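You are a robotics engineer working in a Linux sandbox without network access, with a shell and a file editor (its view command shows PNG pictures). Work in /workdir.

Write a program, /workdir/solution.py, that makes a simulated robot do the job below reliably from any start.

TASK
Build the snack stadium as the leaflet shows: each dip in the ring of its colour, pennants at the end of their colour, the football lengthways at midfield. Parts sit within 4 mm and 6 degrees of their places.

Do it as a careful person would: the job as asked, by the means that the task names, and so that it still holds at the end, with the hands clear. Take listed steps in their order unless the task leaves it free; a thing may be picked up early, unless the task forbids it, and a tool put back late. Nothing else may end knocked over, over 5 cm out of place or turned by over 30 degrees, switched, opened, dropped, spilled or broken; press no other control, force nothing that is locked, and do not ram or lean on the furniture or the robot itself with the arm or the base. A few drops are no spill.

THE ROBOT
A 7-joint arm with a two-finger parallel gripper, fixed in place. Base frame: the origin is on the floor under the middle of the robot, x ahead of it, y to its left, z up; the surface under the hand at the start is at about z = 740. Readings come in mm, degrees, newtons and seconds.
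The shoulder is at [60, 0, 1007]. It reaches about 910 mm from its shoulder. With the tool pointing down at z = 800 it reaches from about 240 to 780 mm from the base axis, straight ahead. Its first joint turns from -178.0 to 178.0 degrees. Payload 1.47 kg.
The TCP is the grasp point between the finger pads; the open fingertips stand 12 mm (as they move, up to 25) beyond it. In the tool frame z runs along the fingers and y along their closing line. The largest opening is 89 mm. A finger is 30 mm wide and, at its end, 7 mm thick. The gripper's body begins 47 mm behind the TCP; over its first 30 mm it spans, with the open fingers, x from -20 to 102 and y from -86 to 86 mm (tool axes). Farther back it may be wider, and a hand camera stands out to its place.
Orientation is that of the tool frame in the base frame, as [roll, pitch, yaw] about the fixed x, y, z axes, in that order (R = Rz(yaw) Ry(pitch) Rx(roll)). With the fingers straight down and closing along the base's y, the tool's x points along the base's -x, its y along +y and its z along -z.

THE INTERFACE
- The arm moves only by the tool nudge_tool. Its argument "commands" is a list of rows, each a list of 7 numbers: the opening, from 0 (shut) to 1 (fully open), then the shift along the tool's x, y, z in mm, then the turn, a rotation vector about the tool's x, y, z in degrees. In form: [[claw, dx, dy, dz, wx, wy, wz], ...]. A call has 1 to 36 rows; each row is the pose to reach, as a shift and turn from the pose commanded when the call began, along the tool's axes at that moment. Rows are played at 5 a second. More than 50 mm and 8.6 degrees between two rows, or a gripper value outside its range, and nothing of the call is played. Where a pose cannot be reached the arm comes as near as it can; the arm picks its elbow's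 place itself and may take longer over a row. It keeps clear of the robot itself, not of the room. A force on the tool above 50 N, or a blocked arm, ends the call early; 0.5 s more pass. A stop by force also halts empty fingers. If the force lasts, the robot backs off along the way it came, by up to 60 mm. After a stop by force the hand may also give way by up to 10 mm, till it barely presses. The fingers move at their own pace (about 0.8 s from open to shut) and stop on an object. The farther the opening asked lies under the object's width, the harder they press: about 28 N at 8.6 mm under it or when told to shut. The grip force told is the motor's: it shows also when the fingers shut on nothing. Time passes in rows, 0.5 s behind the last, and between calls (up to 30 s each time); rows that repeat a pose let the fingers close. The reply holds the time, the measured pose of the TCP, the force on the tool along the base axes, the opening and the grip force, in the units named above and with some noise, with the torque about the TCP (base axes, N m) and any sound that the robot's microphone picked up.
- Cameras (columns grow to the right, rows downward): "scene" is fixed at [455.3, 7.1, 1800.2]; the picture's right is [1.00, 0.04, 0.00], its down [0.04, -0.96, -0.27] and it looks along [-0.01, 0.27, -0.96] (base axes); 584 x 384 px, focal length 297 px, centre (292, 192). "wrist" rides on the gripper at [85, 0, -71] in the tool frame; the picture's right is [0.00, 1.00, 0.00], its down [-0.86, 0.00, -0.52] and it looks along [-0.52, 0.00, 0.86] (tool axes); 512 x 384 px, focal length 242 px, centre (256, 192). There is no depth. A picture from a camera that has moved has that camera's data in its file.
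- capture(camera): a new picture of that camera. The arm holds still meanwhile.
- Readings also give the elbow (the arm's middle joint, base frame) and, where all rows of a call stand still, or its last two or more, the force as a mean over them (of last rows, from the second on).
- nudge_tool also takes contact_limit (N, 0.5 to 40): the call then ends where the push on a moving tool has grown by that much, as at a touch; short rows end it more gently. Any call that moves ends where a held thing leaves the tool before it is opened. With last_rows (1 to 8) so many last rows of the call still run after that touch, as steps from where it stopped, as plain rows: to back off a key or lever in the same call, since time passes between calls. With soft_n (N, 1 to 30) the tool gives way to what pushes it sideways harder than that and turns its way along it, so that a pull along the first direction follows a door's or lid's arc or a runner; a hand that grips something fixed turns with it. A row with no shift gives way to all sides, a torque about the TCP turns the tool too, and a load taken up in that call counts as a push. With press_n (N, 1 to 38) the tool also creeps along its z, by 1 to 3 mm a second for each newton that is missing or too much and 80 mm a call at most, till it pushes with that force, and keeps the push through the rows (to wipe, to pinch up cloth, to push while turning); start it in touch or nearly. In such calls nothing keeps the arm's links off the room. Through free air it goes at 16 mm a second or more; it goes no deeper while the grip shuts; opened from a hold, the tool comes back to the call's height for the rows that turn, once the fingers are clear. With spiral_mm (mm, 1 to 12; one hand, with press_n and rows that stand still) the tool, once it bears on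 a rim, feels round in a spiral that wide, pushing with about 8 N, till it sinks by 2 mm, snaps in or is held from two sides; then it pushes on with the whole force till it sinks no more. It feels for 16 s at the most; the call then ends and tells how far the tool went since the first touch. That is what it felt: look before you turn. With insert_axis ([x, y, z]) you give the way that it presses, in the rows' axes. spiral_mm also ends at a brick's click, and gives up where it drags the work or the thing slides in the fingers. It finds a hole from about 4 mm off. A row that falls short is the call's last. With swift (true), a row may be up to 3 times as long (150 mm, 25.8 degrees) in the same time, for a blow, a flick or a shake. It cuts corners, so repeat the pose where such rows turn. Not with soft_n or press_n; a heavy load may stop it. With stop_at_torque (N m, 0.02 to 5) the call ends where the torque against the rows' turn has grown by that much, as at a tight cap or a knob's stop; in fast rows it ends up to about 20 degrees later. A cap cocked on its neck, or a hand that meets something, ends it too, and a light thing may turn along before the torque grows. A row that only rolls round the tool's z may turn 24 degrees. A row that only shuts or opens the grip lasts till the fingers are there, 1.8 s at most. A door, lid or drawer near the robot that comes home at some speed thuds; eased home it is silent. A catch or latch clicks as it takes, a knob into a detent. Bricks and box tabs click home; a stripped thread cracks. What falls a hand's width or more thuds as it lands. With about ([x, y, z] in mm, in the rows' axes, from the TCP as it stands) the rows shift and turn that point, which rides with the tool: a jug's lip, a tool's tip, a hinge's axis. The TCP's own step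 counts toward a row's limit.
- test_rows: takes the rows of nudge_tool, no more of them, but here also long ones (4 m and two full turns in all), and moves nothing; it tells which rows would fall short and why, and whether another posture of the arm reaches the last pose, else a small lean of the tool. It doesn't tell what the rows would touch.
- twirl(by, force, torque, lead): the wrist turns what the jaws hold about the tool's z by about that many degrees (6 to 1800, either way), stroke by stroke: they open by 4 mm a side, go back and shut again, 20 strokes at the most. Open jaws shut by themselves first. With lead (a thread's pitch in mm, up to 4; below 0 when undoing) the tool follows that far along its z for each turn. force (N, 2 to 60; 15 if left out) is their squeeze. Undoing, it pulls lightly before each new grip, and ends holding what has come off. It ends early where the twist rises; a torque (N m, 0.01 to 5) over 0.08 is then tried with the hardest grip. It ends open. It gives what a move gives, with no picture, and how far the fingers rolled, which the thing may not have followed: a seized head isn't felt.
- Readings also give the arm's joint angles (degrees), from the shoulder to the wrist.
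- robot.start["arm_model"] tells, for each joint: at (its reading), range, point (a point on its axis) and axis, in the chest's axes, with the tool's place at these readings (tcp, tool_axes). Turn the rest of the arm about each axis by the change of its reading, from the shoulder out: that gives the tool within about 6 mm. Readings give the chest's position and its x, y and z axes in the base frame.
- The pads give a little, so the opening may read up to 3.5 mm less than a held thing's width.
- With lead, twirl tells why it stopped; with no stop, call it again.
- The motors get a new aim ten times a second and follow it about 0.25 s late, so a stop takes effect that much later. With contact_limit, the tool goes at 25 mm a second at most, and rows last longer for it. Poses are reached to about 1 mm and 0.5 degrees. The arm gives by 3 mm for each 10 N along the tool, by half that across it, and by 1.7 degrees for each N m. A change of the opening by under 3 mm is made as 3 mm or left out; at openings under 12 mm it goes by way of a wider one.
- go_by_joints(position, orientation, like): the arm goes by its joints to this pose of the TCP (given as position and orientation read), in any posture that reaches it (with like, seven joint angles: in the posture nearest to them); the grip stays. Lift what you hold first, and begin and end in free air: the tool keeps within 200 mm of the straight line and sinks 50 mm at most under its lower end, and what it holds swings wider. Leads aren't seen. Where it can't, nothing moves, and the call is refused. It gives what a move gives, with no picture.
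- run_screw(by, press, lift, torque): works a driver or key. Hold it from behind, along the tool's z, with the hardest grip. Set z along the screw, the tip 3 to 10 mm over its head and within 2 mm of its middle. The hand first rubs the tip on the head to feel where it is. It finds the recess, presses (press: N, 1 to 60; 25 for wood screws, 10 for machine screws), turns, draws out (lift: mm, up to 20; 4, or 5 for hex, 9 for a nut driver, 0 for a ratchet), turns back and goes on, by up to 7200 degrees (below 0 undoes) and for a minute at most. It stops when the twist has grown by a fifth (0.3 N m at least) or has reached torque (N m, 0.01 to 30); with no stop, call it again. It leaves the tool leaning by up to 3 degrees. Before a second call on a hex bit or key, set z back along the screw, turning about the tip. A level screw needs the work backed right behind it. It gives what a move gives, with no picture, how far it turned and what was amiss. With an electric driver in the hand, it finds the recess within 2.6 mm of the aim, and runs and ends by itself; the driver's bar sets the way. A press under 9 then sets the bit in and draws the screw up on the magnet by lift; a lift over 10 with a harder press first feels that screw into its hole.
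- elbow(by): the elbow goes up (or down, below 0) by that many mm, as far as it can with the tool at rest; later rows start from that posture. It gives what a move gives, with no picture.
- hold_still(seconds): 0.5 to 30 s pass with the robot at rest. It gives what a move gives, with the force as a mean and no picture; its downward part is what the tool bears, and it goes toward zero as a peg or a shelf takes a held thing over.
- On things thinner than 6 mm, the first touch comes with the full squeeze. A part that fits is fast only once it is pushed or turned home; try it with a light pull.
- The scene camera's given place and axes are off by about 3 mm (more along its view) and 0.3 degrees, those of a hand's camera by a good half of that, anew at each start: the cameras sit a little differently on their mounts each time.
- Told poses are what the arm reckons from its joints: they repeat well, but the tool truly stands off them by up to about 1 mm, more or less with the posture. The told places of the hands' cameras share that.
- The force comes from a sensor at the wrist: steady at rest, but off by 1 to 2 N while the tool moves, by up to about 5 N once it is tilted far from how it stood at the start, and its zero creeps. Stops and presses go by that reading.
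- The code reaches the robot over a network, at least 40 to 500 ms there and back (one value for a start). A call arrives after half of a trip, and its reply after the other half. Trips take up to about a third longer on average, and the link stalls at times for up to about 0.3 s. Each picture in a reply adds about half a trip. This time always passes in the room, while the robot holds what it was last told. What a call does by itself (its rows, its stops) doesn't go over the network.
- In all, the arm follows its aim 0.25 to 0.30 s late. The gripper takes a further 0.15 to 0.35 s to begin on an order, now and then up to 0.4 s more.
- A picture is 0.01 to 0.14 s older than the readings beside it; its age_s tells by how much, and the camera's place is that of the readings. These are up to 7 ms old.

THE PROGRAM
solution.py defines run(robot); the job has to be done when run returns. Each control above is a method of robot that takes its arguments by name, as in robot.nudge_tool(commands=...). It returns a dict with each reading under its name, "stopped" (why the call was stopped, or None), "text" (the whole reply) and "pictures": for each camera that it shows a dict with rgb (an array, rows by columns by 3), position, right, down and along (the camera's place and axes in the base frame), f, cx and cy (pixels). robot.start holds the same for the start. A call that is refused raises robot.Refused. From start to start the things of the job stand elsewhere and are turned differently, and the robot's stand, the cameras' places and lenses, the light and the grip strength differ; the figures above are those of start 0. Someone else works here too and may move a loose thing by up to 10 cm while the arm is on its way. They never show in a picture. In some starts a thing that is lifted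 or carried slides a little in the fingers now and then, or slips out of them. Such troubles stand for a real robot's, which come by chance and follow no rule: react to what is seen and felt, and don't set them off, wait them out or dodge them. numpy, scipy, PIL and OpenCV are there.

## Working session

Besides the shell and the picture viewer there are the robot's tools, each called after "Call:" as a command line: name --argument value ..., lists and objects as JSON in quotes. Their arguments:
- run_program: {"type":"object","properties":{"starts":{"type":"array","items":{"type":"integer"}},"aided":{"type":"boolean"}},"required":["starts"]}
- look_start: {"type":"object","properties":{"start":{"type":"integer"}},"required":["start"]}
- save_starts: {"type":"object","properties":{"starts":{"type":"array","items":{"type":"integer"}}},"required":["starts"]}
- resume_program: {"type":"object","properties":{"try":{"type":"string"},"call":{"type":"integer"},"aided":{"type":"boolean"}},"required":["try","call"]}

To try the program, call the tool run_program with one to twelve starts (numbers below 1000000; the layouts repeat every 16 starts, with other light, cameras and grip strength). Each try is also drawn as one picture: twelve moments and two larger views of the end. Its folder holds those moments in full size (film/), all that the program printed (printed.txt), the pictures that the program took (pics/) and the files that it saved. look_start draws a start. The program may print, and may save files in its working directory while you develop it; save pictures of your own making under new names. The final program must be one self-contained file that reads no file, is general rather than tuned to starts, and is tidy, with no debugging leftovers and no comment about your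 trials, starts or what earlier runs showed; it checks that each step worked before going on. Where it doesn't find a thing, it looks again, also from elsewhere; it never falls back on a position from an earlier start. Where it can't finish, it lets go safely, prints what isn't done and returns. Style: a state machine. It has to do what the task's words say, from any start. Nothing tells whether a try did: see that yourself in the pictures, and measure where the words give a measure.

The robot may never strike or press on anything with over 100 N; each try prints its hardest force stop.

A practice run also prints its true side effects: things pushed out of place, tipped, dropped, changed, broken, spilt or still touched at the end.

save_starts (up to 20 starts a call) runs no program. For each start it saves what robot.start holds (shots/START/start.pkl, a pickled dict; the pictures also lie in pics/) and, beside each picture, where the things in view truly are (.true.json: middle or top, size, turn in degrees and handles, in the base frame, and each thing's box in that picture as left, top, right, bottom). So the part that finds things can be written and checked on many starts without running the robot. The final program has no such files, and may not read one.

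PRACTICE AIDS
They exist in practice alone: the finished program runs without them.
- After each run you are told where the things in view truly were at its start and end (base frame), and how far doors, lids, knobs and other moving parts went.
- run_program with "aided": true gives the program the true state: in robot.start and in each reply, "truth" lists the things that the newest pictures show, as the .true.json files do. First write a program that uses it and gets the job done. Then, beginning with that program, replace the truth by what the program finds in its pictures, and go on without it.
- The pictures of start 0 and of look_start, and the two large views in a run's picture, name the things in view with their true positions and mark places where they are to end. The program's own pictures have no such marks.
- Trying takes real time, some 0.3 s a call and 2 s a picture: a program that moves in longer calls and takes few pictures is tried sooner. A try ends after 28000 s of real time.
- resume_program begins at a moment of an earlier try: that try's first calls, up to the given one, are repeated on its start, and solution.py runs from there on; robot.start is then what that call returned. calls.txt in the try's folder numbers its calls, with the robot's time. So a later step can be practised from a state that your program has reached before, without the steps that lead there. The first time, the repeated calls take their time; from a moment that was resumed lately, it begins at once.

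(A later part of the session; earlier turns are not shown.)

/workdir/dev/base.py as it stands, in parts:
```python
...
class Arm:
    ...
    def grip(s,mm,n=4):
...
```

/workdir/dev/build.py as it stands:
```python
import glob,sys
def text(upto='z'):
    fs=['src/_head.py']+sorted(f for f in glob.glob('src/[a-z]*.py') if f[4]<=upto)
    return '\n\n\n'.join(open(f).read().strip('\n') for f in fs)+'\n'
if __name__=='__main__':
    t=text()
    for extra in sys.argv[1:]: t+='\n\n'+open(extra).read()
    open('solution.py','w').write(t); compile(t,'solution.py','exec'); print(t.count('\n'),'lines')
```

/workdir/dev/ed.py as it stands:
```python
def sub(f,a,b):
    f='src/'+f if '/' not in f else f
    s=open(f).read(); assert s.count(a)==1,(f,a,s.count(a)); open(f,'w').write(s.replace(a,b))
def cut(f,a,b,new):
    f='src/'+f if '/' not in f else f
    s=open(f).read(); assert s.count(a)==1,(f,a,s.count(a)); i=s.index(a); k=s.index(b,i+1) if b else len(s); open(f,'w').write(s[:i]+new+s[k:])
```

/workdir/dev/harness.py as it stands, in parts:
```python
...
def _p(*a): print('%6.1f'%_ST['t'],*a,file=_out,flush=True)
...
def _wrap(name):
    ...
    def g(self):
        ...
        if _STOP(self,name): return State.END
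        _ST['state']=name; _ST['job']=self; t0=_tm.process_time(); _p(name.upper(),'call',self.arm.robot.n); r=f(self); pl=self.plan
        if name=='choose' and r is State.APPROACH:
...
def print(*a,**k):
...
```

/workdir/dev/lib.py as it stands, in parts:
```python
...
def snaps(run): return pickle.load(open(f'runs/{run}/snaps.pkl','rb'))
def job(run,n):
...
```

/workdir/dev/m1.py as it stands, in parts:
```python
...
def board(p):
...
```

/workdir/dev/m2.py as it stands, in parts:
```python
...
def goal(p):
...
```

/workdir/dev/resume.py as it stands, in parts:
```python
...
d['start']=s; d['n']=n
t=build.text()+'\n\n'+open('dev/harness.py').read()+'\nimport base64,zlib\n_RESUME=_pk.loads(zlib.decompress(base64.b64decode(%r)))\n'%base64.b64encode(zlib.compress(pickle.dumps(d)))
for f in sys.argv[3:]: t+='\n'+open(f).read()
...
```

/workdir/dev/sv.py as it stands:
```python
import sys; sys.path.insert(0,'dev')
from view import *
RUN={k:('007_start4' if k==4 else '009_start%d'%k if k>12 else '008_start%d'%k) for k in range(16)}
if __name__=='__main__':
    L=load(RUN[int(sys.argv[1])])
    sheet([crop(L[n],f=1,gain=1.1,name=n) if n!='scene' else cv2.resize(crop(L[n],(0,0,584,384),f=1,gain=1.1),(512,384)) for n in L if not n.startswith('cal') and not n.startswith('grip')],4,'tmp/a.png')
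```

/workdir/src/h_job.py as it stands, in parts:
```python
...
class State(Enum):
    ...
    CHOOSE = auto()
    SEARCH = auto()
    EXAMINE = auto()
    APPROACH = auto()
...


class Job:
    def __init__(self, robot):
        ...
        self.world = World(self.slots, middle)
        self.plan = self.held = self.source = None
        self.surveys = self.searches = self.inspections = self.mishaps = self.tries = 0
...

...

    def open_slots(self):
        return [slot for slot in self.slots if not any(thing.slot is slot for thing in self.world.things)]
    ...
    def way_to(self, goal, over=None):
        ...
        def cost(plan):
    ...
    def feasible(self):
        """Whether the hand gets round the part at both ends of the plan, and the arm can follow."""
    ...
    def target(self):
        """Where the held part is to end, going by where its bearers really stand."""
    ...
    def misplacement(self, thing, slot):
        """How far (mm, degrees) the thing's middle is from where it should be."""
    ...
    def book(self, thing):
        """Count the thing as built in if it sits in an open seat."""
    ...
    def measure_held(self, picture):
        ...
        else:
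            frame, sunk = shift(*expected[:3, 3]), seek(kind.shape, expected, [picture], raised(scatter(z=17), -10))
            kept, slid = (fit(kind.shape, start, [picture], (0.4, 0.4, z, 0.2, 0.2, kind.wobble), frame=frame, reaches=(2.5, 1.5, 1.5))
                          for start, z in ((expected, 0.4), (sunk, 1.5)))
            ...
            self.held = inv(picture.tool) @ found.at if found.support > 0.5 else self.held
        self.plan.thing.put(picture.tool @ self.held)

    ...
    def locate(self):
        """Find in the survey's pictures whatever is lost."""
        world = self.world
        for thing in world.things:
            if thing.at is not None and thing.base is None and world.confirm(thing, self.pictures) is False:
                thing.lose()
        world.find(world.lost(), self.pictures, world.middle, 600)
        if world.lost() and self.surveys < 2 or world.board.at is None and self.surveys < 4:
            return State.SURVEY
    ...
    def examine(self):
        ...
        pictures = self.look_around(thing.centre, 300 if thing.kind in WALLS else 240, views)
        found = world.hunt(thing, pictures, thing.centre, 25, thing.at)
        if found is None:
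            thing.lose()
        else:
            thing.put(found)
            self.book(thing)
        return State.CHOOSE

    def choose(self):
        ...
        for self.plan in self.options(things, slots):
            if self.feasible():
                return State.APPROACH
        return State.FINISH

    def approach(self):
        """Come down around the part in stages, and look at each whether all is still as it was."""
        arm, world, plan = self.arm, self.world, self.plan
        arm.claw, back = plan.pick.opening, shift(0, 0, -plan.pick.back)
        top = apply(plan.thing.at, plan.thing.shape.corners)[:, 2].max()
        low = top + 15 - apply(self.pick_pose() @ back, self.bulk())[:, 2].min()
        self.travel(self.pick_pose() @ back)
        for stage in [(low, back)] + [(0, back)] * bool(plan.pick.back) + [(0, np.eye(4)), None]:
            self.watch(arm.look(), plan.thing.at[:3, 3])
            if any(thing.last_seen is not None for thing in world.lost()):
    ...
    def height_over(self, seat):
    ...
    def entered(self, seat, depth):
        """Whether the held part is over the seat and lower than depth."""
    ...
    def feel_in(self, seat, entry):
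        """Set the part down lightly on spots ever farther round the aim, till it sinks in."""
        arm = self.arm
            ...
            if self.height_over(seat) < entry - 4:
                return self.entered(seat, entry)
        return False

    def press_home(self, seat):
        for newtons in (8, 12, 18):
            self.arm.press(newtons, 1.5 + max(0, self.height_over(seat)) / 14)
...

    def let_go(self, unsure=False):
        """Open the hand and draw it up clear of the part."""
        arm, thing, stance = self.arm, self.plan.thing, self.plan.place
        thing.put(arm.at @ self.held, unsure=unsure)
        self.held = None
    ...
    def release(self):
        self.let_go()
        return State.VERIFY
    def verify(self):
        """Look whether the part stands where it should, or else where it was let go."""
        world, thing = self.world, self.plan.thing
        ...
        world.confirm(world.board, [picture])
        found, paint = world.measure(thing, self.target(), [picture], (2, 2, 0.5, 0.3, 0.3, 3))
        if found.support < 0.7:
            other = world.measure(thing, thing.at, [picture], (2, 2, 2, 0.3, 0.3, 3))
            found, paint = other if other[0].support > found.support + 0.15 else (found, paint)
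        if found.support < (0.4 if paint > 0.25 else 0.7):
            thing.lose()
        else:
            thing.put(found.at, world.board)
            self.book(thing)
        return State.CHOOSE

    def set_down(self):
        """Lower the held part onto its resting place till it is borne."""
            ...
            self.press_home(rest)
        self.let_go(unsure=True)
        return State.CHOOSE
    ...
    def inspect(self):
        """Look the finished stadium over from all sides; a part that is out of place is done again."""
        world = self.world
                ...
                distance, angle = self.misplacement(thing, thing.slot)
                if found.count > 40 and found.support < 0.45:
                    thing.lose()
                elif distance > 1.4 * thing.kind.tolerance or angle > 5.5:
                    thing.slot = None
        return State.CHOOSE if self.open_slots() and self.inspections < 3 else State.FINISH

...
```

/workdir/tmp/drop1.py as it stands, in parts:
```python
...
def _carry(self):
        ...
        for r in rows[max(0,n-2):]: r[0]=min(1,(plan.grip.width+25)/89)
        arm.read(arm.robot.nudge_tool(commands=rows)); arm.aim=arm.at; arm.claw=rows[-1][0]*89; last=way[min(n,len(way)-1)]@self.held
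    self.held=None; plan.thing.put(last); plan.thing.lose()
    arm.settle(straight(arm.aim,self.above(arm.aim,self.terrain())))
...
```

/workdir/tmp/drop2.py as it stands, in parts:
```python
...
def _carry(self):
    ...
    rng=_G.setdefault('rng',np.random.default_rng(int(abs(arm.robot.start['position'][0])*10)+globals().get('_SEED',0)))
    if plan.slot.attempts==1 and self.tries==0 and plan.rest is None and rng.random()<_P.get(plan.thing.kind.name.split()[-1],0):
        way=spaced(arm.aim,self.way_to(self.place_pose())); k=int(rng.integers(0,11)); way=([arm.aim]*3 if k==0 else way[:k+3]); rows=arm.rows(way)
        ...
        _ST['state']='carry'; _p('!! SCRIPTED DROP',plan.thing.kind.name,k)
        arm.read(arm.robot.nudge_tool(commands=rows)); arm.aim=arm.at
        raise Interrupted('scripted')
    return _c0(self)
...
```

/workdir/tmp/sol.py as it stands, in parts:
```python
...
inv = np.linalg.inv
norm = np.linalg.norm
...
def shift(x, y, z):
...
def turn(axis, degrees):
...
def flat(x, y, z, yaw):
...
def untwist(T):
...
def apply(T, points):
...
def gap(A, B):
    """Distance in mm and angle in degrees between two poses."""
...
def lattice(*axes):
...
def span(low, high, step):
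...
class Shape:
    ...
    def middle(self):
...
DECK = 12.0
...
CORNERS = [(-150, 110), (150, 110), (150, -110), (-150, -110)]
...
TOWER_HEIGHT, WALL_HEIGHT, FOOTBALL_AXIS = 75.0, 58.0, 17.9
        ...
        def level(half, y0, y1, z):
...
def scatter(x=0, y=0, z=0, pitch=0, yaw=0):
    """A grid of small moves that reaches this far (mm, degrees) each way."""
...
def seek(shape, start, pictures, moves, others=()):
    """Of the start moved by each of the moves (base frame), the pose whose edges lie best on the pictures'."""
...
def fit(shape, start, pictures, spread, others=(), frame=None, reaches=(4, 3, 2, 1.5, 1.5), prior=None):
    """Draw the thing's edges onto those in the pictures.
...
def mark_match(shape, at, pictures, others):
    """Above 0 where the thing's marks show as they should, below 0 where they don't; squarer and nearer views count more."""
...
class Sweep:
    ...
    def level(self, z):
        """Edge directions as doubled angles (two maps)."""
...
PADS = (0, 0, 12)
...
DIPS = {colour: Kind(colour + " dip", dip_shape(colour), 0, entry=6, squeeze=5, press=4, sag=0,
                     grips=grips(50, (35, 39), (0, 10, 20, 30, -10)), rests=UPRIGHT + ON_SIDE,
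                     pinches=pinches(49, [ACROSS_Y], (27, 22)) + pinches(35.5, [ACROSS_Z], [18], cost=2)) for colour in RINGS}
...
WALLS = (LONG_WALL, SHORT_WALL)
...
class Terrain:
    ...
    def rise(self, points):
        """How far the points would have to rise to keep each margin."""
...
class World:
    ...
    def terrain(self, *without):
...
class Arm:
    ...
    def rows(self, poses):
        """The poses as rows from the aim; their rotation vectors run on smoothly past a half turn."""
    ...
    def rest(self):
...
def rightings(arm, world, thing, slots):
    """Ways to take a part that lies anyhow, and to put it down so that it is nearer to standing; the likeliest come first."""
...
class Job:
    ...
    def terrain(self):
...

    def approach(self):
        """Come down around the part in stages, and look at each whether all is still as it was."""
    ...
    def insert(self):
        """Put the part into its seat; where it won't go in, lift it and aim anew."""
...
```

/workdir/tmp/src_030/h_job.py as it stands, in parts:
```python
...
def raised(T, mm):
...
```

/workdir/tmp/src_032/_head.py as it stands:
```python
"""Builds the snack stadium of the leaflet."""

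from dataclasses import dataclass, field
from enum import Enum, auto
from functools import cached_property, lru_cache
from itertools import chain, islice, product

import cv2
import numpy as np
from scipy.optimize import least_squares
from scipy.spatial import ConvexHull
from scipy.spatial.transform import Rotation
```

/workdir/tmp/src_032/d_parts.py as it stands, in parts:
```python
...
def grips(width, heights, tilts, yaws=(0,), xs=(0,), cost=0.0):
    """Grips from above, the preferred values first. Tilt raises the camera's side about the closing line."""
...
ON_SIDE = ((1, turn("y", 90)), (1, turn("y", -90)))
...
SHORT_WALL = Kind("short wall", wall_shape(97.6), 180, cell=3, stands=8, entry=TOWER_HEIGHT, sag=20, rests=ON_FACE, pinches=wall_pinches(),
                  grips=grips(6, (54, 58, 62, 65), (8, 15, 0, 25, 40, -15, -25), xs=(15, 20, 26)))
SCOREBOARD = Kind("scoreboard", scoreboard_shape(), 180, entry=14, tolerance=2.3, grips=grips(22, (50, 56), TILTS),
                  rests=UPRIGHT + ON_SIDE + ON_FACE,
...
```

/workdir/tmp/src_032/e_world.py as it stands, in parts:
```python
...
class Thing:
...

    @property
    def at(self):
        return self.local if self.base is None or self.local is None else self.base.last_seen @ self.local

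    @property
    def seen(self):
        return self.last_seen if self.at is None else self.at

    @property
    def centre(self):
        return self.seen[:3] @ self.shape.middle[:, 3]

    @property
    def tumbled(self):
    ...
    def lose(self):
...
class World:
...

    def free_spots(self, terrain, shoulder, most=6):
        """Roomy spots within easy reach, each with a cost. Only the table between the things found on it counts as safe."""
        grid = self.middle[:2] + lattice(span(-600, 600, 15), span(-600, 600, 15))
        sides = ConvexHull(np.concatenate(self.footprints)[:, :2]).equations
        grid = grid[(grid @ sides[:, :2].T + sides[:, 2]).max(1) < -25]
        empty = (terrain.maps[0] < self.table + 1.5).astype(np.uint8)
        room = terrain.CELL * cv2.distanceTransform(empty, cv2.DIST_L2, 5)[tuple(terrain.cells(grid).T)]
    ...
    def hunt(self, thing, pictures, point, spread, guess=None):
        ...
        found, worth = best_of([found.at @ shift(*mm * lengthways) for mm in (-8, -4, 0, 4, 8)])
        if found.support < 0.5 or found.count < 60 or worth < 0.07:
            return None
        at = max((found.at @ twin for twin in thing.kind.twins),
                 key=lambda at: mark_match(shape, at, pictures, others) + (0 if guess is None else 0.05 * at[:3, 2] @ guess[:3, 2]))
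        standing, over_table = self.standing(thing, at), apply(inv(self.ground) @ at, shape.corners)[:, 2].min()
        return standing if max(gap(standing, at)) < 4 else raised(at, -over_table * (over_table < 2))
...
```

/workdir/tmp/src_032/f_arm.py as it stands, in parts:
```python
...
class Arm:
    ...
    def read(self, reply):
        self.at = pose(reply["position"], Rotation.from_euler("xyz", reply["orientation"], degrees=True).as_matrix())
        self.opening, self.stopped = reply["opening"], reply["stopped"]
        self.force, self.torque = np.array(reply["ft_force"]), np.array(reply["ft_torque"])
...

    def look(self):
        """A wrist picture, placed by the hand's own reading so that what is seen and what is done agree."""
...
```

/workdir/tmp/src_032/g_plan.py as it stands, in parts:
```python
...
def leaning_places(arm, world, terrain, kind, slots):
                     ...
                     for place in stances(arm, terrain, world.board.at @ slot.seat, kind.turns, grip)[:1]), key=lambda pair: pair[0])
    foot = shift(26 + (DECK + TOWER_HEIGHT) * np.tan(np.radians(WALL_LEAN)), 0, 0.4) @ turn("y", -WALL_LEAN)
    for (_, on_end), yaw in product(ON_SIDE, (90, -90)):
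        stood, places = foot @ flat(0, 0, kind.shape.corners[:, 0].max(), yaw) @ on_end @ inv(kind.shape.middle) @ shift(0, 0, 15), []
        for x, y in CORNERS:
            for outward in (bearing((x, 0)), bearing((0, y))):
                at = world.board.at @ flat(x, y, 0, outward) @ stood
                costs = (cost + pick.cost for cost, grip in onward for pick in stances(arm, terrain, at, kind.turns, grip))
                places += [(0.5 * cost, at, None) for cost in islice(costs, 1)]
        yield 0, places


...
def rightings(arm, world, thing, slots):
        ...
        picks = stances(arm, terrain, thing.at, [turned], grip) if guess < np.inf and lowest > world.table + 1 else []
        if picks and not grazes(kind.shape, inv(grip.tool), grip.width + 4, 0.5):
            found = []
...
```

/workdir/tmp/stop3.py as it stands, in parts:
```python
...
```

```bash
cd /workdir && PYTHONPATH=dev python - <<'E'
from ed import *
# posture
sub('src/f_arm.py','''        self.opening, self.stopped = reply["opening"], reply["stopped"]''','''        self.opening, self.stopped, self.joints = reply["opening"], reply["stopped"], reply["joint angles"]''')
sub('src/f_arm.py','''    def look(self):''','''    @property
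    def wound(self):
        """Whether upper arm or forearm have rolled far over, or the wrist has bent the other way."""
        return abs(self.joints[2]) > 60 or abs(self.joints[4]) > 90 or self.joints[5] < 0

    def straighten(self, goal):
        """Go by the joints to the goal, into the plain posture."""
        angles = Rotation.from_matrix(goal[:3, :3]).as_euler("xyz", degrees=True)
        like = [float(self.polar(goal)[0]), -15, 0, 115, 0, 80, 0]
        self.read(self.robot.go_by_joints(position=goal[:3, 3].tolist(), orientation=angles.tolist(), like=like))
        self.aim = self.at

    def look(self):''')
sub('src/h_job.py','''    SEARCH = auto()
''','''    UNWIND = auto()
    SEARCH = auto()
''')
sub('src/h_job.py','''        world = self.world
        if any(thing.unsure for thing in world.things):
            return State.EXAMINE
''','''        world = self.world
        if self.arm.wound and not self.at_home:
            return State.UNWIND
        if any(thing.unsure for thing in world.things):
            return State.EXAMINE
''')
sub('src/h_job.py','''            if self.feasible():
                return State.APPROACH
        return State.FINISH
''','''            if self.feasible():
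                return State.APPROACH
        return State.FINISH if self.at_home else State.UNWIND

    def unwind(self):
        """Bring the arm into its plain posture, high over the table, from where it reaches the most."""
        arm = self.arm
        self.home = arm.unpolar(np.r_[arm.polar(arm.aim)[0], 400, self.world.table + 340, 0, 0, 0])
        with suppress(Interrupted):
            arm.play(self.way_to(self.home, over=220))
        arm.straighten(self.home)
        return State.CHOOSE
''')
sub('src/h_job.py','''    def open_slots(self):''','''    @property
    def at_home(self):
        return self.home is not None and max(gap(self.arm.aim, self.home)) < 10

    def open_slots(self):''')
sub('src/h_job.py','self.plan = self.held = self.source = None','self.plan = self.held = self.source = self.home = None')
sub('src/_head.py','from dataclasses','from contextlib import suppress\nfrom dataclasses')
# safe table
sub('src/e_world.py','''    def free_spots(self, terrain, shoulder, most=6):
        """Roomy spots within easy reach, each with a cost. Only the table between the things found on it counts as safe."""
        grid = self.middle[:2] + lattice(span(-600, 600, 15), span(-600, 600, 15))
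        sides = ConvexHull(np.concatenate(self.footprints)[:, :2]).equations
        grid = grid[(grid @ sides[:, :2].T + sides[:, 2]).max(1) < -25]
''','''    def inland(self, points):
        """How far the points lie within the part of the table that is known to be there: that between the things found on it."""
        sides = ConvexHull(np.concatenate(self.footprints)[:, :2]).equations
        return -(points[..., :2] @ sides[:, :2].T + sides[:, 2]).max(-1)

    def free_spots(self, terrain, shoulder, most=6):
        """Roomy spots within easy reach, each with a cost."""
        grid = self.middle[:2] + lattice(span(-600, 600, 15), span(-600, 600, 15))
        grid = grid[self.inland(grid) > 25]
''')
sub('src/g_plan.py','''                places += [(0.5 * cost, at, None) for cost in islice(costs, 1)]''','''                if world.inland(apply(at, kind.shape.corners)).min() > 0:
                    places += [(0.5 * cost, at, None) for cost in islice(costs, 1)]''')
sub('src/g_plan.py','''        if picks and not grazes(kind.shape, inv(grip.tool), grip.width + 4, 0.5):''','''        from_camera = norm(apply(inv(grip.tool), kind.shape.skin) - arm.told_mount[:3, 3], axis=1).min()
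        if picks and from_camera > 22 and not grazes(kind.shape, inv(grip.tool), grip.width + 4, 0.5):''')
sub('src/e_world.py','''        if found.support < 0.5 or found.count < 60 or worth < 0.07:
            return None
''','''        if found.support < 0.5 or found.count < 60 or worth < 0.07 or self.inland(found.at[:3, 3]) < -250:
            return None
''')
sub('src/e_world.py','''        standing, over_table = self.standing''','''        if thing.kind in WALLS and mark_match(shape, at, pictures, others) < 0.08:
            return None
        standing, over_table = self.standing''')
# verify, examine
cut('src/h_job.py','''        found, paint = world.measure(thing, self.target(), [picture]''','''    def set_down(self):''','''        found, paint = world.measure(thing, self.target(), [picture], (2, 2, 0.5, 0.3, 0.3, 3))
        if found.support < 0.7:
            other = world.measure(thing, thing.at, [picture], (2, 2, 2, 0.3, 0.3, 3))
            found, paint = other if other[0].support > found.support + 0.15 else (found, paint)
        if found.support > (0.75 if thing.kind in WALLS or paint < 0.25 else 0.6):
            thing.put(found.at, world.board)
            self.book(thing)
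        return State.CHOOSE

''')
sub('src/h_job.py','"""Look whether the part stands where it should, or else where it was let go."""','"""Look whether the part stands where it should, or else where it was let go; if not, it remains to be examined."""')
sub('src/h_job.py','''    def let_go(self, unsure=False):''','''    def let_go(self):''')
sub('src/h_job.py','thing.put(arm.at @ self.held, unsure=unsure)','thing.put(arm.at @ self.held, unsure=True)')
sub('src/h_job.py','self.let_go(unsure=True)','self.let_go()')
sub('src/h_job.py','''        found = world.hunt(thing, pictures, thing.centre, 25, thing.at)
        if found is None:
            thing.lose()
        else:
            thing.put(found)
            self.book(thing)
''','''        found, _ = world.measure(thing, thing.at, pictures, (2, 2, 2, 0.3, 0.3, 3))
        seated = found.support > 0.65 and any(self.misplacement(thing, slot)[0] < 8 for slot in self.slots if slot.kind is thing.kind)
        at = found.at if seated else world.hunt(thing, pictures, thing.centre, 25, thing.at)
        if at is None:
            thing.lose()
        else:
            thing.put(at)
            self.book(thing)
''')
sub('src/h_job.py','''                if found.count > 40 and found.support < 0.45:
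                    thing.lose()
                elif distance > 1.4 * thing.kind.tolerance or angle > 5.5:
                    thing.slot = None
''','''                if found.count > 40 and found.support < 0.55 or distance > 1.4 * thing.kind.tolerance or angle > 5.5:
                    thing.slot, thing.unsure = None, True
''')
sub('src/h_job.py','a part that is out of place is done again."""','a part that seems out of place is examined and done again."""')
# held part
cut('src/h_job.py','''        else:
            frame, sunk = shift(*expected''','''        self.plan.thing.put(picture.tool @ self.held)''','''        elif self.tries == 0:
            highest = (7 if kind in DIPS.values() else 1) - (self.plan.grip.tool @ self.held)[2, 3]
            frame, sunk = shift(*expected[:3, 3]), seek(kind.shape, expected, [picture], raised(scatter(z=15), highest - 15))
            kept, slid = (fit(kind.shape, start, [picture], (0.4, 0.4, z, 0.2, 0.2, kind.wobble), frame=frame, reaches=(2.5, 1.5, 1.5))
                          for start, z in ((expected, 0.4), (sunk, 1.5)))
            has_slid = slid.support > max(kept.support + 0.08, 0.35) and abs(slid.at[2, 3] - expected[2, 3]) > 2.5
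            step = untwist(inv(expected) @ (slid if has_slid else kept).at)
            self.held = self.held @ flat(0, 0, step[2] * has_slid, step[5] * (abs(step[5]) > 1.5))
        if self.plan.grip.makeshift or self.tries and kind not in WALLS:
            kept, found = (fit(kind.shape, picture.tool @ self.held, [picture], spread, frame=picture.tool @ shift(*PADS))
                           for spread in ((0.1,) * 6, (1.5, 0.4, 1.5, 1, 5, 1)))
            self.held = inv(picture.tool) @ found.at if found.support > max(0.5, kept.support + 0.03) else self.held
''')
sub('src/h_job.py','''                return self.entered(seat, entry)
        return False
''','''                return self.entered(seat, entry)
            if self.height_over(seat) > entry + 1.5:
                self.held = inv(arm.at) @ raised(arm.at @ self.held, entry - self.height_over(seat))
        return False
''')
sub('src/h_job.py','"""Set the part down lightly on spots ever farther round the aim, till it sinks in."""','"""Set the part down lightly on spots ever farther round the aim, till it sinks in. An early touch shows that it has slid."""')
sub('dev/harness.py',"_p(name.upper(),'call',self.arm.robot.n);","_p(name.upper(),'call',self.arm.robot.n,*([np.round(self.arm.joints).astype(int)] if name in('choose','unwind','release') else []));")
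E
grep -n "tries" src/h_job.py; python tmp/r3.py 030_start9 481 | tail -14;
```

```text
40:        self.surveys = self.searches = self.inspections = self.mishaps = self.tries = 0
227:        elif self.tries == 0:
235:        if self.plan.grip.makeshift or self.tries and kind not in WALLS:
251:        plan.rest, plan.place, self.tries = self.source @ inv(plan.pick.turned), plan.pick, 0
414:        self.tries = 0
462:        sways = min(1 + 0.3 * self.tries, 2.2) * np.sin(np.arange(26) * np.pi / 3) * (np.arange(26) < 18)
490:        for k in [0, *range(6 * self.tries - 5, 6 * self.tries + 1)]:
513:        self.tries += 1
524:        return State.ALIGN if self.tries < 5 else self.give_up_part()
581:        self.tries += 1
582:        return State.CARRY if self.tries < 3 else self.give_up_part()
  10.0 [-136.  135.] rise -1.2 {'place': 8, 'pick': 13, 'slant': 22, 'ok': 1}
31.7 [539. 158. 837.] [-0.12 -0.    0.99] [10.77 21.81 29.  ] 58
31.7 [539. 158. 837.] [ 0.12  0.   -0.99] [-10.77 -21.81  29.  ] 58
36.0 [ 356. -312.  743.] [ 0.5  -0.87 -0.  ] [ 0.01 20.23 29.  ] 58
36.1 [ 359. -326.  743.] [ 0. -1.  0.] [ 0.01 20.23 29.  ] 58
36.3 [ 356. -341.  743.] [-0.5  -0.87  0.  ] [ 0.01 20.23 29.  ] 58
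36.0 [ 356. -312.  743.] [ 0.5  -0.87 -0.  ] [ 7.8  23.04 29.  ] 58
36.1 [ 359. -326.  743.] [ 0. -1.  0.] [ 7.8  23.04 29.  ] 58
36.3 [ 356. -341.  743.] [-0.5  -0.87  0.  ] [ 7.8  23.04 29.  ] 58
36.0 [ 356. -312.  743.] [ 0.5  -0.87 -0.  ] [ 1.57 24.27 29.  ] 58
36.1 [ 359. -326.  743.] [ 0. -1.  0.] [ 1.57 24.27 29.  ] 58
36.3 [ 356. -341.  743.] [-0.5  -0.87  0.  ] [ 1.57 24.27 29.  ] 58
36.0 [ 356. -312.  743.] [ 0.5  -0.87 -0.  ] [-1.57 24.27 29.  ] 58
0.9333252906799316
```

```bash
cd /workdir && ls runs | tr '\n' ' '; cat > tmp/cov.py <<'E'
import sys,glob; sys.path.insert(0,'dev')
from lib import *
import sol
# for each layout and wall stage: places reachable with a pinch taken from a flat wall
done=set()
for run in sorted(glob.glob('runs/02[67]*')+glob.glob('runs/03*'),reverse=True):
    run=run[5:]; lay=int(run.split('start')[1])%16
    if lay in done: continue
    try: S=snaps(run)
    except Exception: continue
    stages={}
    for n in sorted(S):
        d=S[n]
        if d['state']=='approach' and d['plan'] and 11<=d['plan'][1]<=14: stages.setdefault(sum(t[3] is not None for t in d['things']),n)
    if len(stages)<4: continue
    done.add(lay); out=[]
    for n in stages.values():
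        j=job(run,n); W=j.world; t=j.plan.thing; kind=t.kind; slots=[s for s in j.open_slots() if s.kind is kind]
        ter=W.terrain(t); res=set()
        for _,spot in W.free_spots(ter,j.arm.shoulder)[:3]:
            for yaw in range(0,360,45):
                at=W.level(flat(*spot,0,yaw),3)@turn('x',90)@inv(kind.shape.middle)
                if ter.rise(apply(raised(at,2),kind.shape.skin))[0]>0: continue
                t.put(at)
                for p in islice(rightings(j.arm,W,t,slots),40):
                    if p.rest[2,3]>W.table+4.5 or abs(p.rest[2,1])<.9: res.add((round(p.cost),'E' if abs(p.rest[2,0])>.5 else 'R',*(inv(W.board.at)@p.rest)[:2,3].round(-1).astype(int).tolist()))
            if len({r[1:] for r in res})>=4: break
        out.append('%d/%d%s'%(len({r[1:] for r in res if r[1]=='E'}),len({r[1:] for r in res if r[1]=='R'}),'(%d)'%min(res)[0] if res else ''))
    print(lay,run,out,flush=True)
E
timeout 560 python tmp/cov.py
```

```text
002_start1 003_start0 004_start0 005_start0 006_start0 007_start4 008_start0 008_start1 008_start10 008_start11 008_start12 008_start2 008_start3 008_start5 008_start6 008_start7 008_start8 008_start9 009_start13 009_start14 009_start15 010_start0 011_start0 012_start0 013_start0 014_start0 015_start0 015_start1 015_start2 015_start3 016_start0 017_start0 018_start0 019_start0 020_start0 021_start4 021_start5 021_start6 021_start7 021_start8 021_start9 022_start0 023_start0 024_start10 024_start11 024_start5 024_start6 024_start7 024_start8 026_start10 026_start5 026_start6 026_start8 027_start8 028_start8 029_start10 030_start11 030_start12 030_start13 030_start14 030_start7 030_start9 031_start16 031_start17 031_start18 031_start19 031_start20 031_start21 4 031_start20 ['8/0(16)', '7/0(16)', '3/0(23)', '3/0(23)']
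3 031_start19 ['7/0(19)', '7/0(19)', '3/0(27)', '4/0(26)']
2 031_start18 ['9/0(16)', '14/0(16)', '4/0(24)', '3/0(24)']
0 031_start16 ['3/0(20)', '3/0(20)', '0/0', '0/0']
9 030_start9 ['8/0(17)', '8/0(18)', '1/0(24)', '1/0(25)']
7 030_start7 ['9/0(15)', '7/0(15)', '1/0(25)', '1/0(24)']
14 030_start14 ['8/0(17)', '4/0(20)', '1/0(25)', '1/0(25)']
```

```bash
cd /workdir && PYTHONPATH=dev python - <<'E'
from ed import *
sub('src/d_parts.py','''(8, 15, 0, 25, 40, -15, -25), xs=(15, 20, 26)))''','''(8, 15, 0, 25, 40, -15, -25), xs=(15, 20, 26))
                  + grips(6, (56, 62), (35, 25, 45), xs=(-30, -42), cost=7) + grips(6, (56, 62), (-15, -25), xs=(42,), cost=7))''')
cut('src/g_plan.py','''    foot = shift(26 +''','''        yield 0, places''','''    foot = shift(26 + (DECK + TOWER_HEIGHT) * np.tan(np.radians(WALL_LEAN)), 0, 0.4) @ turn("y", -WALL_LEAN)
    for (_, on_end), yaw in product(ON_SIDE, (90, -90)):
        stood, places = foot @ flat(0, 0, kind.shape.corners[:, 0].max(), yaw) @ on_end @ inv(kind.shape.middle), []
        for (x, y), side, aside in product(CORNERS, range(0, 360, 90), (0, 15)):
            on_board = apply(turn("z", side), (1, 0, 0))[:2] @ (x, y) < 0
            at = world.board.at @ flat(x, y, DECK * on_board, side) @ stood @ shift(0, 0, aside)
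            if world.inland(apply(at, kind.shape.corners)).min() > 0 and terrain.rise(apply(raised(at, 2), kind.shape.skin))[0] <= 0:
                costs = (cost + pick.cost for cost, grip in onward for pick in stances(arm, terrain, at, kind.turns, grip))
                places += [(0.5 * cost, at, None) for cost in islice(costs, 1)]
''')
E
time timeout 560 python tmp/cov.py
```

```text
4 031_start20 ['20/0(15)', '16/0(15)', '13/0(19)', '14/0(19)']
3 031_start19 ['17/0(19)', '15/0(19)', '14/0(23)', '13/0(23)']
2 031_start18 ['17/0(16)', '19/0(16)', '17/0(19)', '16/0(19)']
0 031_start16 ['13/0(19)', '12/0(19)', '6/0(23)', '8/0(20)']
9 030_start9 ['21/0(15)', '20/0(16)', '20/0(19)', '16/0(18)']
7 030_start7 ['13/0(15)', '11/0(15)', '10/0(20)', '10/0(19)']
14 030_start14 ['21/0(16)', '16/0(19)', '9/0(23)', '10/0(21)']
13 030_start13 ['18/0(19)', '16/0(19)', '14/0(23)', '12/0(22)']
11 030_start11 ['16/0(15)', '18/0(16)', '17/0(18)', '15/0(20)']
real	9m20.009s
user	9m35.471s
sys	0m0.517s
```

```bash
cd /workdir && PYTHONPATH=dev python - <<'E'
from ed import *
sub('tmp/drop2.py',"arm.aim=arm.at\n","arm.aim=arm.at; arm.claw=rows[-1][0]*89\n")
sub('tmp/drop2.py',"plan.rest is None and rng","plan.rest is None and self.source[2,2]>.99 and rng")
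E
python dev/build.py dev/harness.py tmp/stop3.py tmp/drop2.py; rm -rf tmp/src_032; cp -r src tmp/src_032; df -h . | tail -1
```

```text
2209 lines
/dev/vda        252G  5.1G   77G   7% /
```

Call:
run_program --starts '[16,17,21,22,23,24]' --aided true

```text
start 16: the program ran to its end; ended at 1560 s after 762 calls; force stops 0; side effects: none; picture: runs/032_start16/film.png
truly, at the start (base frame, mm): stadium field middle [363.0, 322.0, 761.0], turned -45.0 degrees; corner tower middle [128.0, 437.0, 778.0], turned -80.0 degrees; corner tower middle [226.0, 529.0, 778.0], turned -32.0 degrees; corner tower middle [502.0, 532.0, 778.0], turned 21.0 degrees; corner tower middle [356.0, 610.0, 778.0], turned -23.0 degrees; long stadium wall middle [174.0, 572.0, 777.0], turned 41.0 degrees; long stadium wall middle [148.0, 602.0, 777.0], turned 41.0 degrees; short stadium wall middle [121.0, 632.0, 777.0], turned 41.0 degrees; short stadium wall middle [95.0, 662.0, 777.0], turned 41.0 degrees; salsa dip middle [512.0, 170.0, 758.0], turned -45.0 degrees; guacamole dip middle [463.0, 105.0, 758.0], turned -74.0 degrees; queso dip middle [604.0, 77.0, 758.0], turned -42.0 degrees; sour cream dip middle [508.0, 19.0, 758.0], turned -41.0 degrees; goal post middle [765.0, 302.0, 792.0], turned -16.0 degrees; goal post middle [617.0, 332.0, 792.0], turned -180.0 degrees; scoreboard middle [617.0, 151.0, 767.0], turned 131.0 degrees
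truly, at the end (base frame, mm): stadium field middle [363.0, 323.0, 761.0], turned -45.0 degrees; corner tower middle [334.0, 506.0, 789.0], turned -134.0 degrees; corner tower middle [547.0, 296.0, 789.0], turned -45.0 degrees; corner tower middle [179.0, 350.0, 789.0], turned 43.0 degrees; corner tower middle [393.0, 139.0, 789.0], turned -43.0 degrees; long stadium wall middle [286.0, 244.0, 781.0], turned 135.0 degrees; long stadium wall middle [441.0, 401.0, 781.0], turned 135.0 degrees; short stadium wall middle [469.0, 217.0, 781.0], turned 45.0 degrees; short stadium wall middle [257.0, 427.0, 781.0], turned 45.0 degrees; salsa dip middle [372.0, 420.0, 770.0], turned 53.0 degrees; guacamole dip middle [460.0, 332.0, 770.0], turned -30.0 degrees; queso dip middle [267.0, 314.0, 770.0], turned -34.0 degrees; sour cream dip middle [356.0, 226.0, 770.0], turned -17.0 degrees; goal post middle [283.0, 401.0, 804.0], turned -45.0 degrees; goal post middle [443.0, 243.0, 804.0], turned 135.0 degrees; scoreboard middle [441.0, 401.0, 823.0], turned -45.0 degrees
Interrupted in CARRY: scripted
Interrupted in CARRY: scripted
Interrupted in CARRY: scripted
The snack stadium is built.

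start 17: the program ran to its end; ended at 2154 s after 950 calls; force stops 0; side effects: st wall3 on the floor; picture: runs/032_start17/film.png
truly, at the start (base frame, mm): stadium field middle [419.0, 416.0, 761.0], turned -43.0 degrees; corner tower middle [162.0, 469.0, 778.0], turned 151.0 degrees; corner tower middle [233.0, 534.0, 778.0], turned -55.0 degrees; corner tower middle [382.0, 707.0, 778.0], turned 101.0 degrees; corner tower middle [296.0, 608.0, 778.0], turned -174.0 degrees; long stadium wall middle [203.0, 601.0, 777.0], turned 45.0 degrees; long stadium wall middle [175.0, 629.0, 777.0], turned 45.0 degrees; short stadium wall middle [147.0, 658.0, 777.0], turned 45.0 degrees; short stadium wall middle [119.0, 686.0, 777.0], turned 45.0 degrees; salsa dip middle [521.0, 202.0, 758.0], turned 132.0 degrees; guacamole dip middle [484.0, 136.0, 758.0], turned -151.0 degrees; queso dip middle [597.0, 155.0, 758.0], turned 128.0 degrees; sour cream dip middle [560.0, 87.0, 758.0], turned -62.0 degrees; goal post middle [636.0, 465.0, 792.0], turned -45.0 degrees; goal post middle [709.0, 372.0, 792.0], turned 91.0 degrees; scoreboard middle [653.0, 181.0, 767.0], turned -47.0 degrees
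truly, at the end (base frame, mm): stadium field middle [419.0, 416.0, 761.0], turned -43.0 degrees; corner tower middle [454.0, 233.0, 789.0], turned 139.0 degrees; corner tower middle [604.0, 394.0, 789.0], turned -42.0 degrees; corner tower middle [384.0, 598.0, 789.0], turned 47.0 degrees; corner tower middle [234.0, 437.0, 789.0], turned 137.0 degrees; long stadium wall middle [345.0, 334.0, 781.0], turned 137.0 degrees; long stadium wall middle [494.0, 496.0, 781.0], turned 137.0 degrees; short stadium wall middle [309.0, 517.0, 781.0], turned 47.0 degrees; short stadium wall middle [311.0, 7.0, 29.0], turned -150.0 degrees; salsa dip middle [425.0, 513.0, 770.0], turned -147.0 degrees; guacamole dip middle [516.0, 429.0, 770.0], turned -128.0 degrees; queso dip middle [324.0, 404.0, 770.0], turned 171.0 degrees; sour cream dip middle [415.0, 320.0, 770.0], turned -39.0 degrees; goal post middle [337.0, 493.0, 804.0], turned -43.0 degrees; goal post middle [502.0, 339.0, 804.0], turned 134.0 degrees; scoreboard middle [653.0, 181.0, 767.0], turned -47.0 degrees
Interrupted in CARRY: scripted
Interrupted in CARRY: scripted
Interrupted in CARRY: scripted
Not done: the short wall at (150, 0) on the board
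Not done: the scoreboard at (0, 110) on the board
Not done: the blue pennant at (-150, 110) on the board
Not done: the orange pennant at (150, 110) on the board
Not done: the orange pennant at (150, -110) on the board
Not done: the blue pennant at (-150, -110) on the board

start 21: the program ran to its end; ended at 1551 s after 740 calls; force stops 0; side effects: none; picture: runs/032_start21/film.png
truly, at the start (base frame, mm): stadium field middle [308.0, 364.0, 761.0], turned -45.0 degrees; corner tower middle [44.0, 457.0, 778.0], turned 93.0 degrees; corner tower middle [115.0, 489.0, 778.0], turned -43.0 degrees; corner tower middle [220.0, 574.0, 778.0], turned 120.0 degrees; corner tower middle [345.0, 587.0, 778.0], turned -77.0 degrees; long stadium wall middle [143.0, 632.0, 777.0], turned 43.0 degrees; long stadium wall middle [116.0, 661.0, 777.0], turned 43.0 degrees; short stadium wall middle [89.0, 690.0, 777.0], turned 43.0 degrees; short stadium wall middle [61.0, 719.0, 777.0], turned 43.0 degrees; salsa dip middle [458.0, 193.0, 758.0], turned 21.0 degrees; guacamole dip middle [381.0, 133.0, 758.0], turned -35.0 degrees; queso dip middle [558.0, 133.0, 758.0], turned 38.0 degrees; sour cream dip middle [495.0, 82.0, 758.0], turned -75.0 degrees; goal post middle [449.0, 485.0, 792.0], turned 10.0 degrees; goal post middle [569.0, 371.0, 792.0], turned 137.0 degrees; scoreboard middle [655.0, 80.0, 767.0], turned -30.0 degrees
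truly, at the end (base frame, mm): stadium field middle [308.0, 364.0, 761.0], turned -45.0 degrees; corner tower middle [492.0, 336.0, 789.0], turned 45.0 degrees; corner tower middle [336.0, 180.0, 789.0], turned -44.0 degrees; corner tower middle [280.0, 548.0, 789.0], turned 135.0 degrees; corner tower middle [124.0, 392.0, 789.0], turned -47.0 degrees; long stadium wall middle [230.0, 285.0, 781.0], turned 135.0 degrees; long stadium wall middle [386.0, 441.0, 781.0], turned 135.0 degrees; short stadium wall middle [413.0, 258.0, 781.0], turned 45.0 degrees; short stadium wall middle [202.0, 469.0, 781.0], turned 45.0 degrees; salsa dip middle [317.0, 461.0, 770.0], turned 88.0 degrees; guacamole dip middle [404.0, 374.0, 770.0], turned 47.0 degrees; queso dip middle [211.0, 356.0, 770.0], turned 103.0 degrees; sour cream dip middle [300.0, 268.0, 770.0], turned -12.0 degrees; goal post middle [387.0, 285.0, 804.0], turned -45.0 degrees; goal post middle [228.0, 444.0, 804.0], turned 135.0 degrees; scoreboard middle [385.0, 442.0, 823.0], turned 135.0 degrees
Interrupted in CARRY: scripted
Interrupted in CARRY: scripted
The snack stadium is built.

start 22: the program ran to its end; ended at 360 s after 179 calls; force stops 0; side effects: none; picture: runs/032_start22/film.png
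truly, at the start (base frame, mm): stadium field middle [449.0, 364.0, 761.0], turned -45.0 degrees; corner tower middle [54.0, 574.0, 778.0], turned 52.0 degrees; corner tower middle [257.0, 483.0, 778.0], turned 130.0 degrees; corner tower middle [494.0, 610.0, 778.0], turned 171.0 degrees; corner tower middle [330.0, 554.0, 778.0], turned 1.0 degrees; long stadium wall middle [256.0, 572.0, 777.0], turned 42.0 degrees; long stadium wall middle [229.0, 601.0, 777.0], turned 42.0 degrees; short stadium wall middle [202.0, 631.0, 777.0], turned 42.0 degrees; short stadium wall middle [175.0, 660.0, 777.0], turned 42.0 degrees; salsa dip middle [602.0, 172.0, 758.0], turned -44.0 degrees; guacamole dip middle [456.0, 92.0, 758.0], turned -74.0 degrees; queso dip middle [642.0, 99.0, 758.0], turned -32.0 degrees; sour cream dip middle [548.0, 65.0, 758.0], turned -49.0 degrees; goal post middle [831.0, 299.0, 792.0], turned 158.0 degrees; goal post middle [679.0, 306.0, 792.0], turned 136.0 degrees; scoreboard middle [665.0, 186.0, 767.0], turned -46.0 degrees
truly, at the end (base frame, mm): stadium field middle [449.0, 364.0, 761.0], turned -45.0 degrees; corner tower middle [54.0, 574.0, 778.0], turned 52.0 degrees; corner tower middle [257.0, 483.0, 778.0], turned 130.0 degrees; corner tower middle [494.0, 610.0, 778.0], turned 171.0 degrees; corner tower middle [330.0, 554.0, 778.0], turned 1.0 degrees; long stadium wall middle [256.0, 572.0, 777.0], turned 42.0 degrees; long stadium wall middle [229.0, 601.0, 777.0], turned 42.0 degrees; short stadium wall middle [202.0, 631.0, 777.0], turned 42.0 degrees; short stadium wall middle [175.0, 660.0, 777.0], turned 42.0 degrees; salsa dip middle [458.0, 461.0, 770.0], turned -48.0 degrees; guacamole dip middle [546.0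, 373.0, 770.0], turned -61.0 degrees; queso dip middle [353.0, 356.0, 770.0], turned -63.0 degrees; sour cream dip middle [441.0, 269.0, 770.0], turned -22.0 degrees; goal post middle [887.0, 302.0, 768.0], turned 82.0 degrees; goal post middle [369.0, 444.0, 804.0], turned 135.0 degrees; scoreboard middle [665.0, 186.0, 767.0], turned -46.0 degrees
Interrupted in CARRY: scripted
Not done: the goal post at (113, 0) on the board
Not done: the football at (0, 0) on the board
Not done: the tower at (-150, 110) on the board
Not done: the tower at (150, 110) on the board
Not done: the tower at (150, -110) on the board
Not done: the tower at (-150, -110) on the board
Not done: the long wall at (0, 110) on the board
Not done: the long wall at (0, -110) on the board
Not done: the short wall at (150, 0) on the board
Not done: the short wall at (-150, 0) on the board
Not done: the scoreboard at (0, 110) on the board
Not done: the blue pennant at (-150, 110) on the board
Not done: the orange pennant at (150, 110) on the board
Not done: the orange pennant at (150, -110) on the board
Not done: the blue pennant at (-150, -110) on the board

start 23: the program ran to its end; ended at 2482 s after 1035 calls; force stops 0; side effects: none; picture: runs/032_start23/film.png
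truly, at the start (base frame, mm): stadium field middle [548.0, 92.0, 761.0], turned -170.0 degrees; corner tower middle [436.0, 324.0, 778.0], turned -58.0 degrees; corner tower middle [621.0, 301.0, 778.0], turned 41.0 degrees; corner tower middle [512.0, 290.0, 778.0], turned -115.0 degrees; corner tower middle [383.0, 419.0, 778.0], turned 138.0 degrees; long stadium wall middle [566.0, 375.0, 777.0], turned 2.0 degrees; long stadium wall middle [564.0, 415.0, 777.0], turned 2.0 degrees; short stadium wall middle [563.0, 455.0, 777.0], turned 2.0 degrees; short stadium wall middle [561.0, 495.0, 777.0], turned 2.0 degrees; salsa dip middle [487.0, -128.0, 758.0], turned -76.0 degrees; guacamole dip middle [394.0, -122.0, 758.0], turned 0.0 degrees; queso dip middle [493.0, -260.0, 758.0], turned -105.0 degrees; sour cream dip middle [414.0, -238.0, 758.0], turned -162.0 degrees; goal post middle [604.0, -107.0, 792.0], turned -98.0 degrees; goal post middle [690.0, -150.0, 792.0], turned -43.0 degrees; scoreboard middle [829.0, -184.0, 767.0], turned 179.0 degrees
truly, at the end (base frame, mm): stadium field middle [548.0, 92.0, 761.0], turned -170.0 degrees; corner tower middle [381.0, 174.0, 789.0], turned -170.0 degrees; corner tower middle [715.0, 10.0, 789.0], turned 10.0 degrees; corner tower middle [676.0, 227.0, 789.0], turned -170.0 degrees; corner tower middle [420.0, -42.0, 789.0], turned 9.0 degrees; long stadium wall middle [567.0, -16.0, 781.0], turned 10.0 degrees; long stadium wall middle [564.0, 415.0, 777.0], turned 2.0 degrees; short stadium wall middle [563.0, 455.0, 777.0], turned 2.0 degrees; short stadium wall middle [561.0, 495.0, 777.0], turned 2.0 degrees; salsa dip middle [623.0, 31.0, 770.0], turned -51.0 degrees; guacamole dip middle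 [500.0, 9.0, 770.0], turned 53.0 degrees; queso dip middle [597.0, 177.0, 770.0], turned -34.0 degrees; sour cream dip middle [475.0, 155.0, 770.0], turned -106.0 degrees; goal post middle [437.0, 73.0, 804.0], turned 10.0 degrees; goal post middle [659.0, 112.0, 804.0], turned 10.0 degrees; scoreboard middle [829.0, -184.0, 767.0], turned 179.0 degrees
Interrupted in CARRY: scripted
Interrupted in CARRY: scripted
Interrupted in CARRY: scripted
Not done: the long wall at (0, -110) on the board
Not done: the short wall at (150, 0) on the board
Not done: the short wall at (-150, 0) on the board
Not done: the scoreboard at (0, 110) on the board
Not done: the blue pennant at (-150, 110) on the board
Not done: the orange pennant at (150, 110) on the board
Not done: the orange pennant at (150, -110) on the board
Not done: the blue pennant at (-150, -110) on the board

start 24: the program ran to its end; ended at 1667 s after 668 calls; force stops 0; side effects: st wall1 on the floor; picture: runs/032_start24/film.png
truly, at the start (base frame, mm): stadium field middle [335.0, 340.0, 761.0], turned -41.0 degrees; corner tower middle [91.0, 405.0, 778.0], turned 97.0 degrees; corner tower middle [166.0, 481.0, 778.0], turned -52.0 degrees; corner tower middle [360.0, 594.0, 778.0], turned -94.0 degrees; corner tower middle [469.0, 486.0, 778.0], turned 100.0 degrees; long stadium wall middle [161.0, 568.0, 777.0], turned 37.0 degrees; long stadium wall middle [137.0, 600.0, 777.0], turned 37.0 degrees; short stadium wall middle [113.0, 632.0, 777.0], turned 37.0 degrees; short stadium wall middle [89.0, 664.0, 777.0], turned 37.0 degrees; salsa dip middle [501.0, 160.0, 758.0], turned 105.0 degrees; guacamole dip middle [400.0, 61.0, 758.0], turned -74.0 degrees; queso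 dip middle [545.0, 74.0, 758.0], turned -44.0 degrees; sour cream dip middle [455.0, -3.0, 758.0], turned -127.0 degrees; goal post middle [567.0, 244.0, 792.0], turned 5.0 degrees; goal post middle [658.0, 321.0, 792.0], turned -82.0 degrees; scoreboard middle [627.0, 153.0, 767.0], turned -59.0 degrees
truly, at the end (base frame, mm): stadium field middle [335.0, 340.0, 761.0], turned -41.0 degrees; corner tower middle [520.0, 324.0, 789.0], turned 48.0 degrees; corner tower middle [150.0, 357.0, 789.0], turned -42.0 degrees; corner tower middle [375.0, 158.0, 789.0], turned -130.0 degrees; corner tower middle [295.0, 522.0, 789.0], turned 138.0 degrees; long stadium wall middle [261.0, 257.0, 781.0], turned 139.0 degrees; long stadium wall middle [138.0, 285.0, 3.0], turned -6.0 degrees; short stadium wall middle [447.0, 241.0, 781.0], turned 48.0 degrees; short stadium wall middle [222.0, 439.0, 781.0], turned 49.0 degrees; salsa dip middle [338.0, 437.0, 770.0], turned 160.0 degrees; guacamole dip middle [431.0, 354.0, 770.0], turned -31.0 degrees; queso dip middle [240.0, 325.0, 770.0], turned 10.0 degrees; sour cream dip middle [333.0, 244.0, 770.0], turned -74.0 degrees; goal post middle [288.0, 471.0, 780.0], turned -37.0 degrees; goal post middle [419.0, 265.0, 804.0], turned -41.0 degrees; scoreboard middle [627.0, 153.0, 767.0], turned -59.0 degrees
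Interrupted in CARRY: scripted
Interrupted in CARRY: scripted
Interrupted in CARRY: scripted
Interrupted in CARRY: scripted
Not done: the long wall at (0, 110) on the board
Not done: the scoreboard at (0, 110) on the board
Not done: the blue pennant at (-150, 110) on the board
Not done: the orange pennant at (150, 110) on the board
Not done: the orange pennant at (150, -110) on the board
Not done: the blue pennant at (-150, -110) on the board
```

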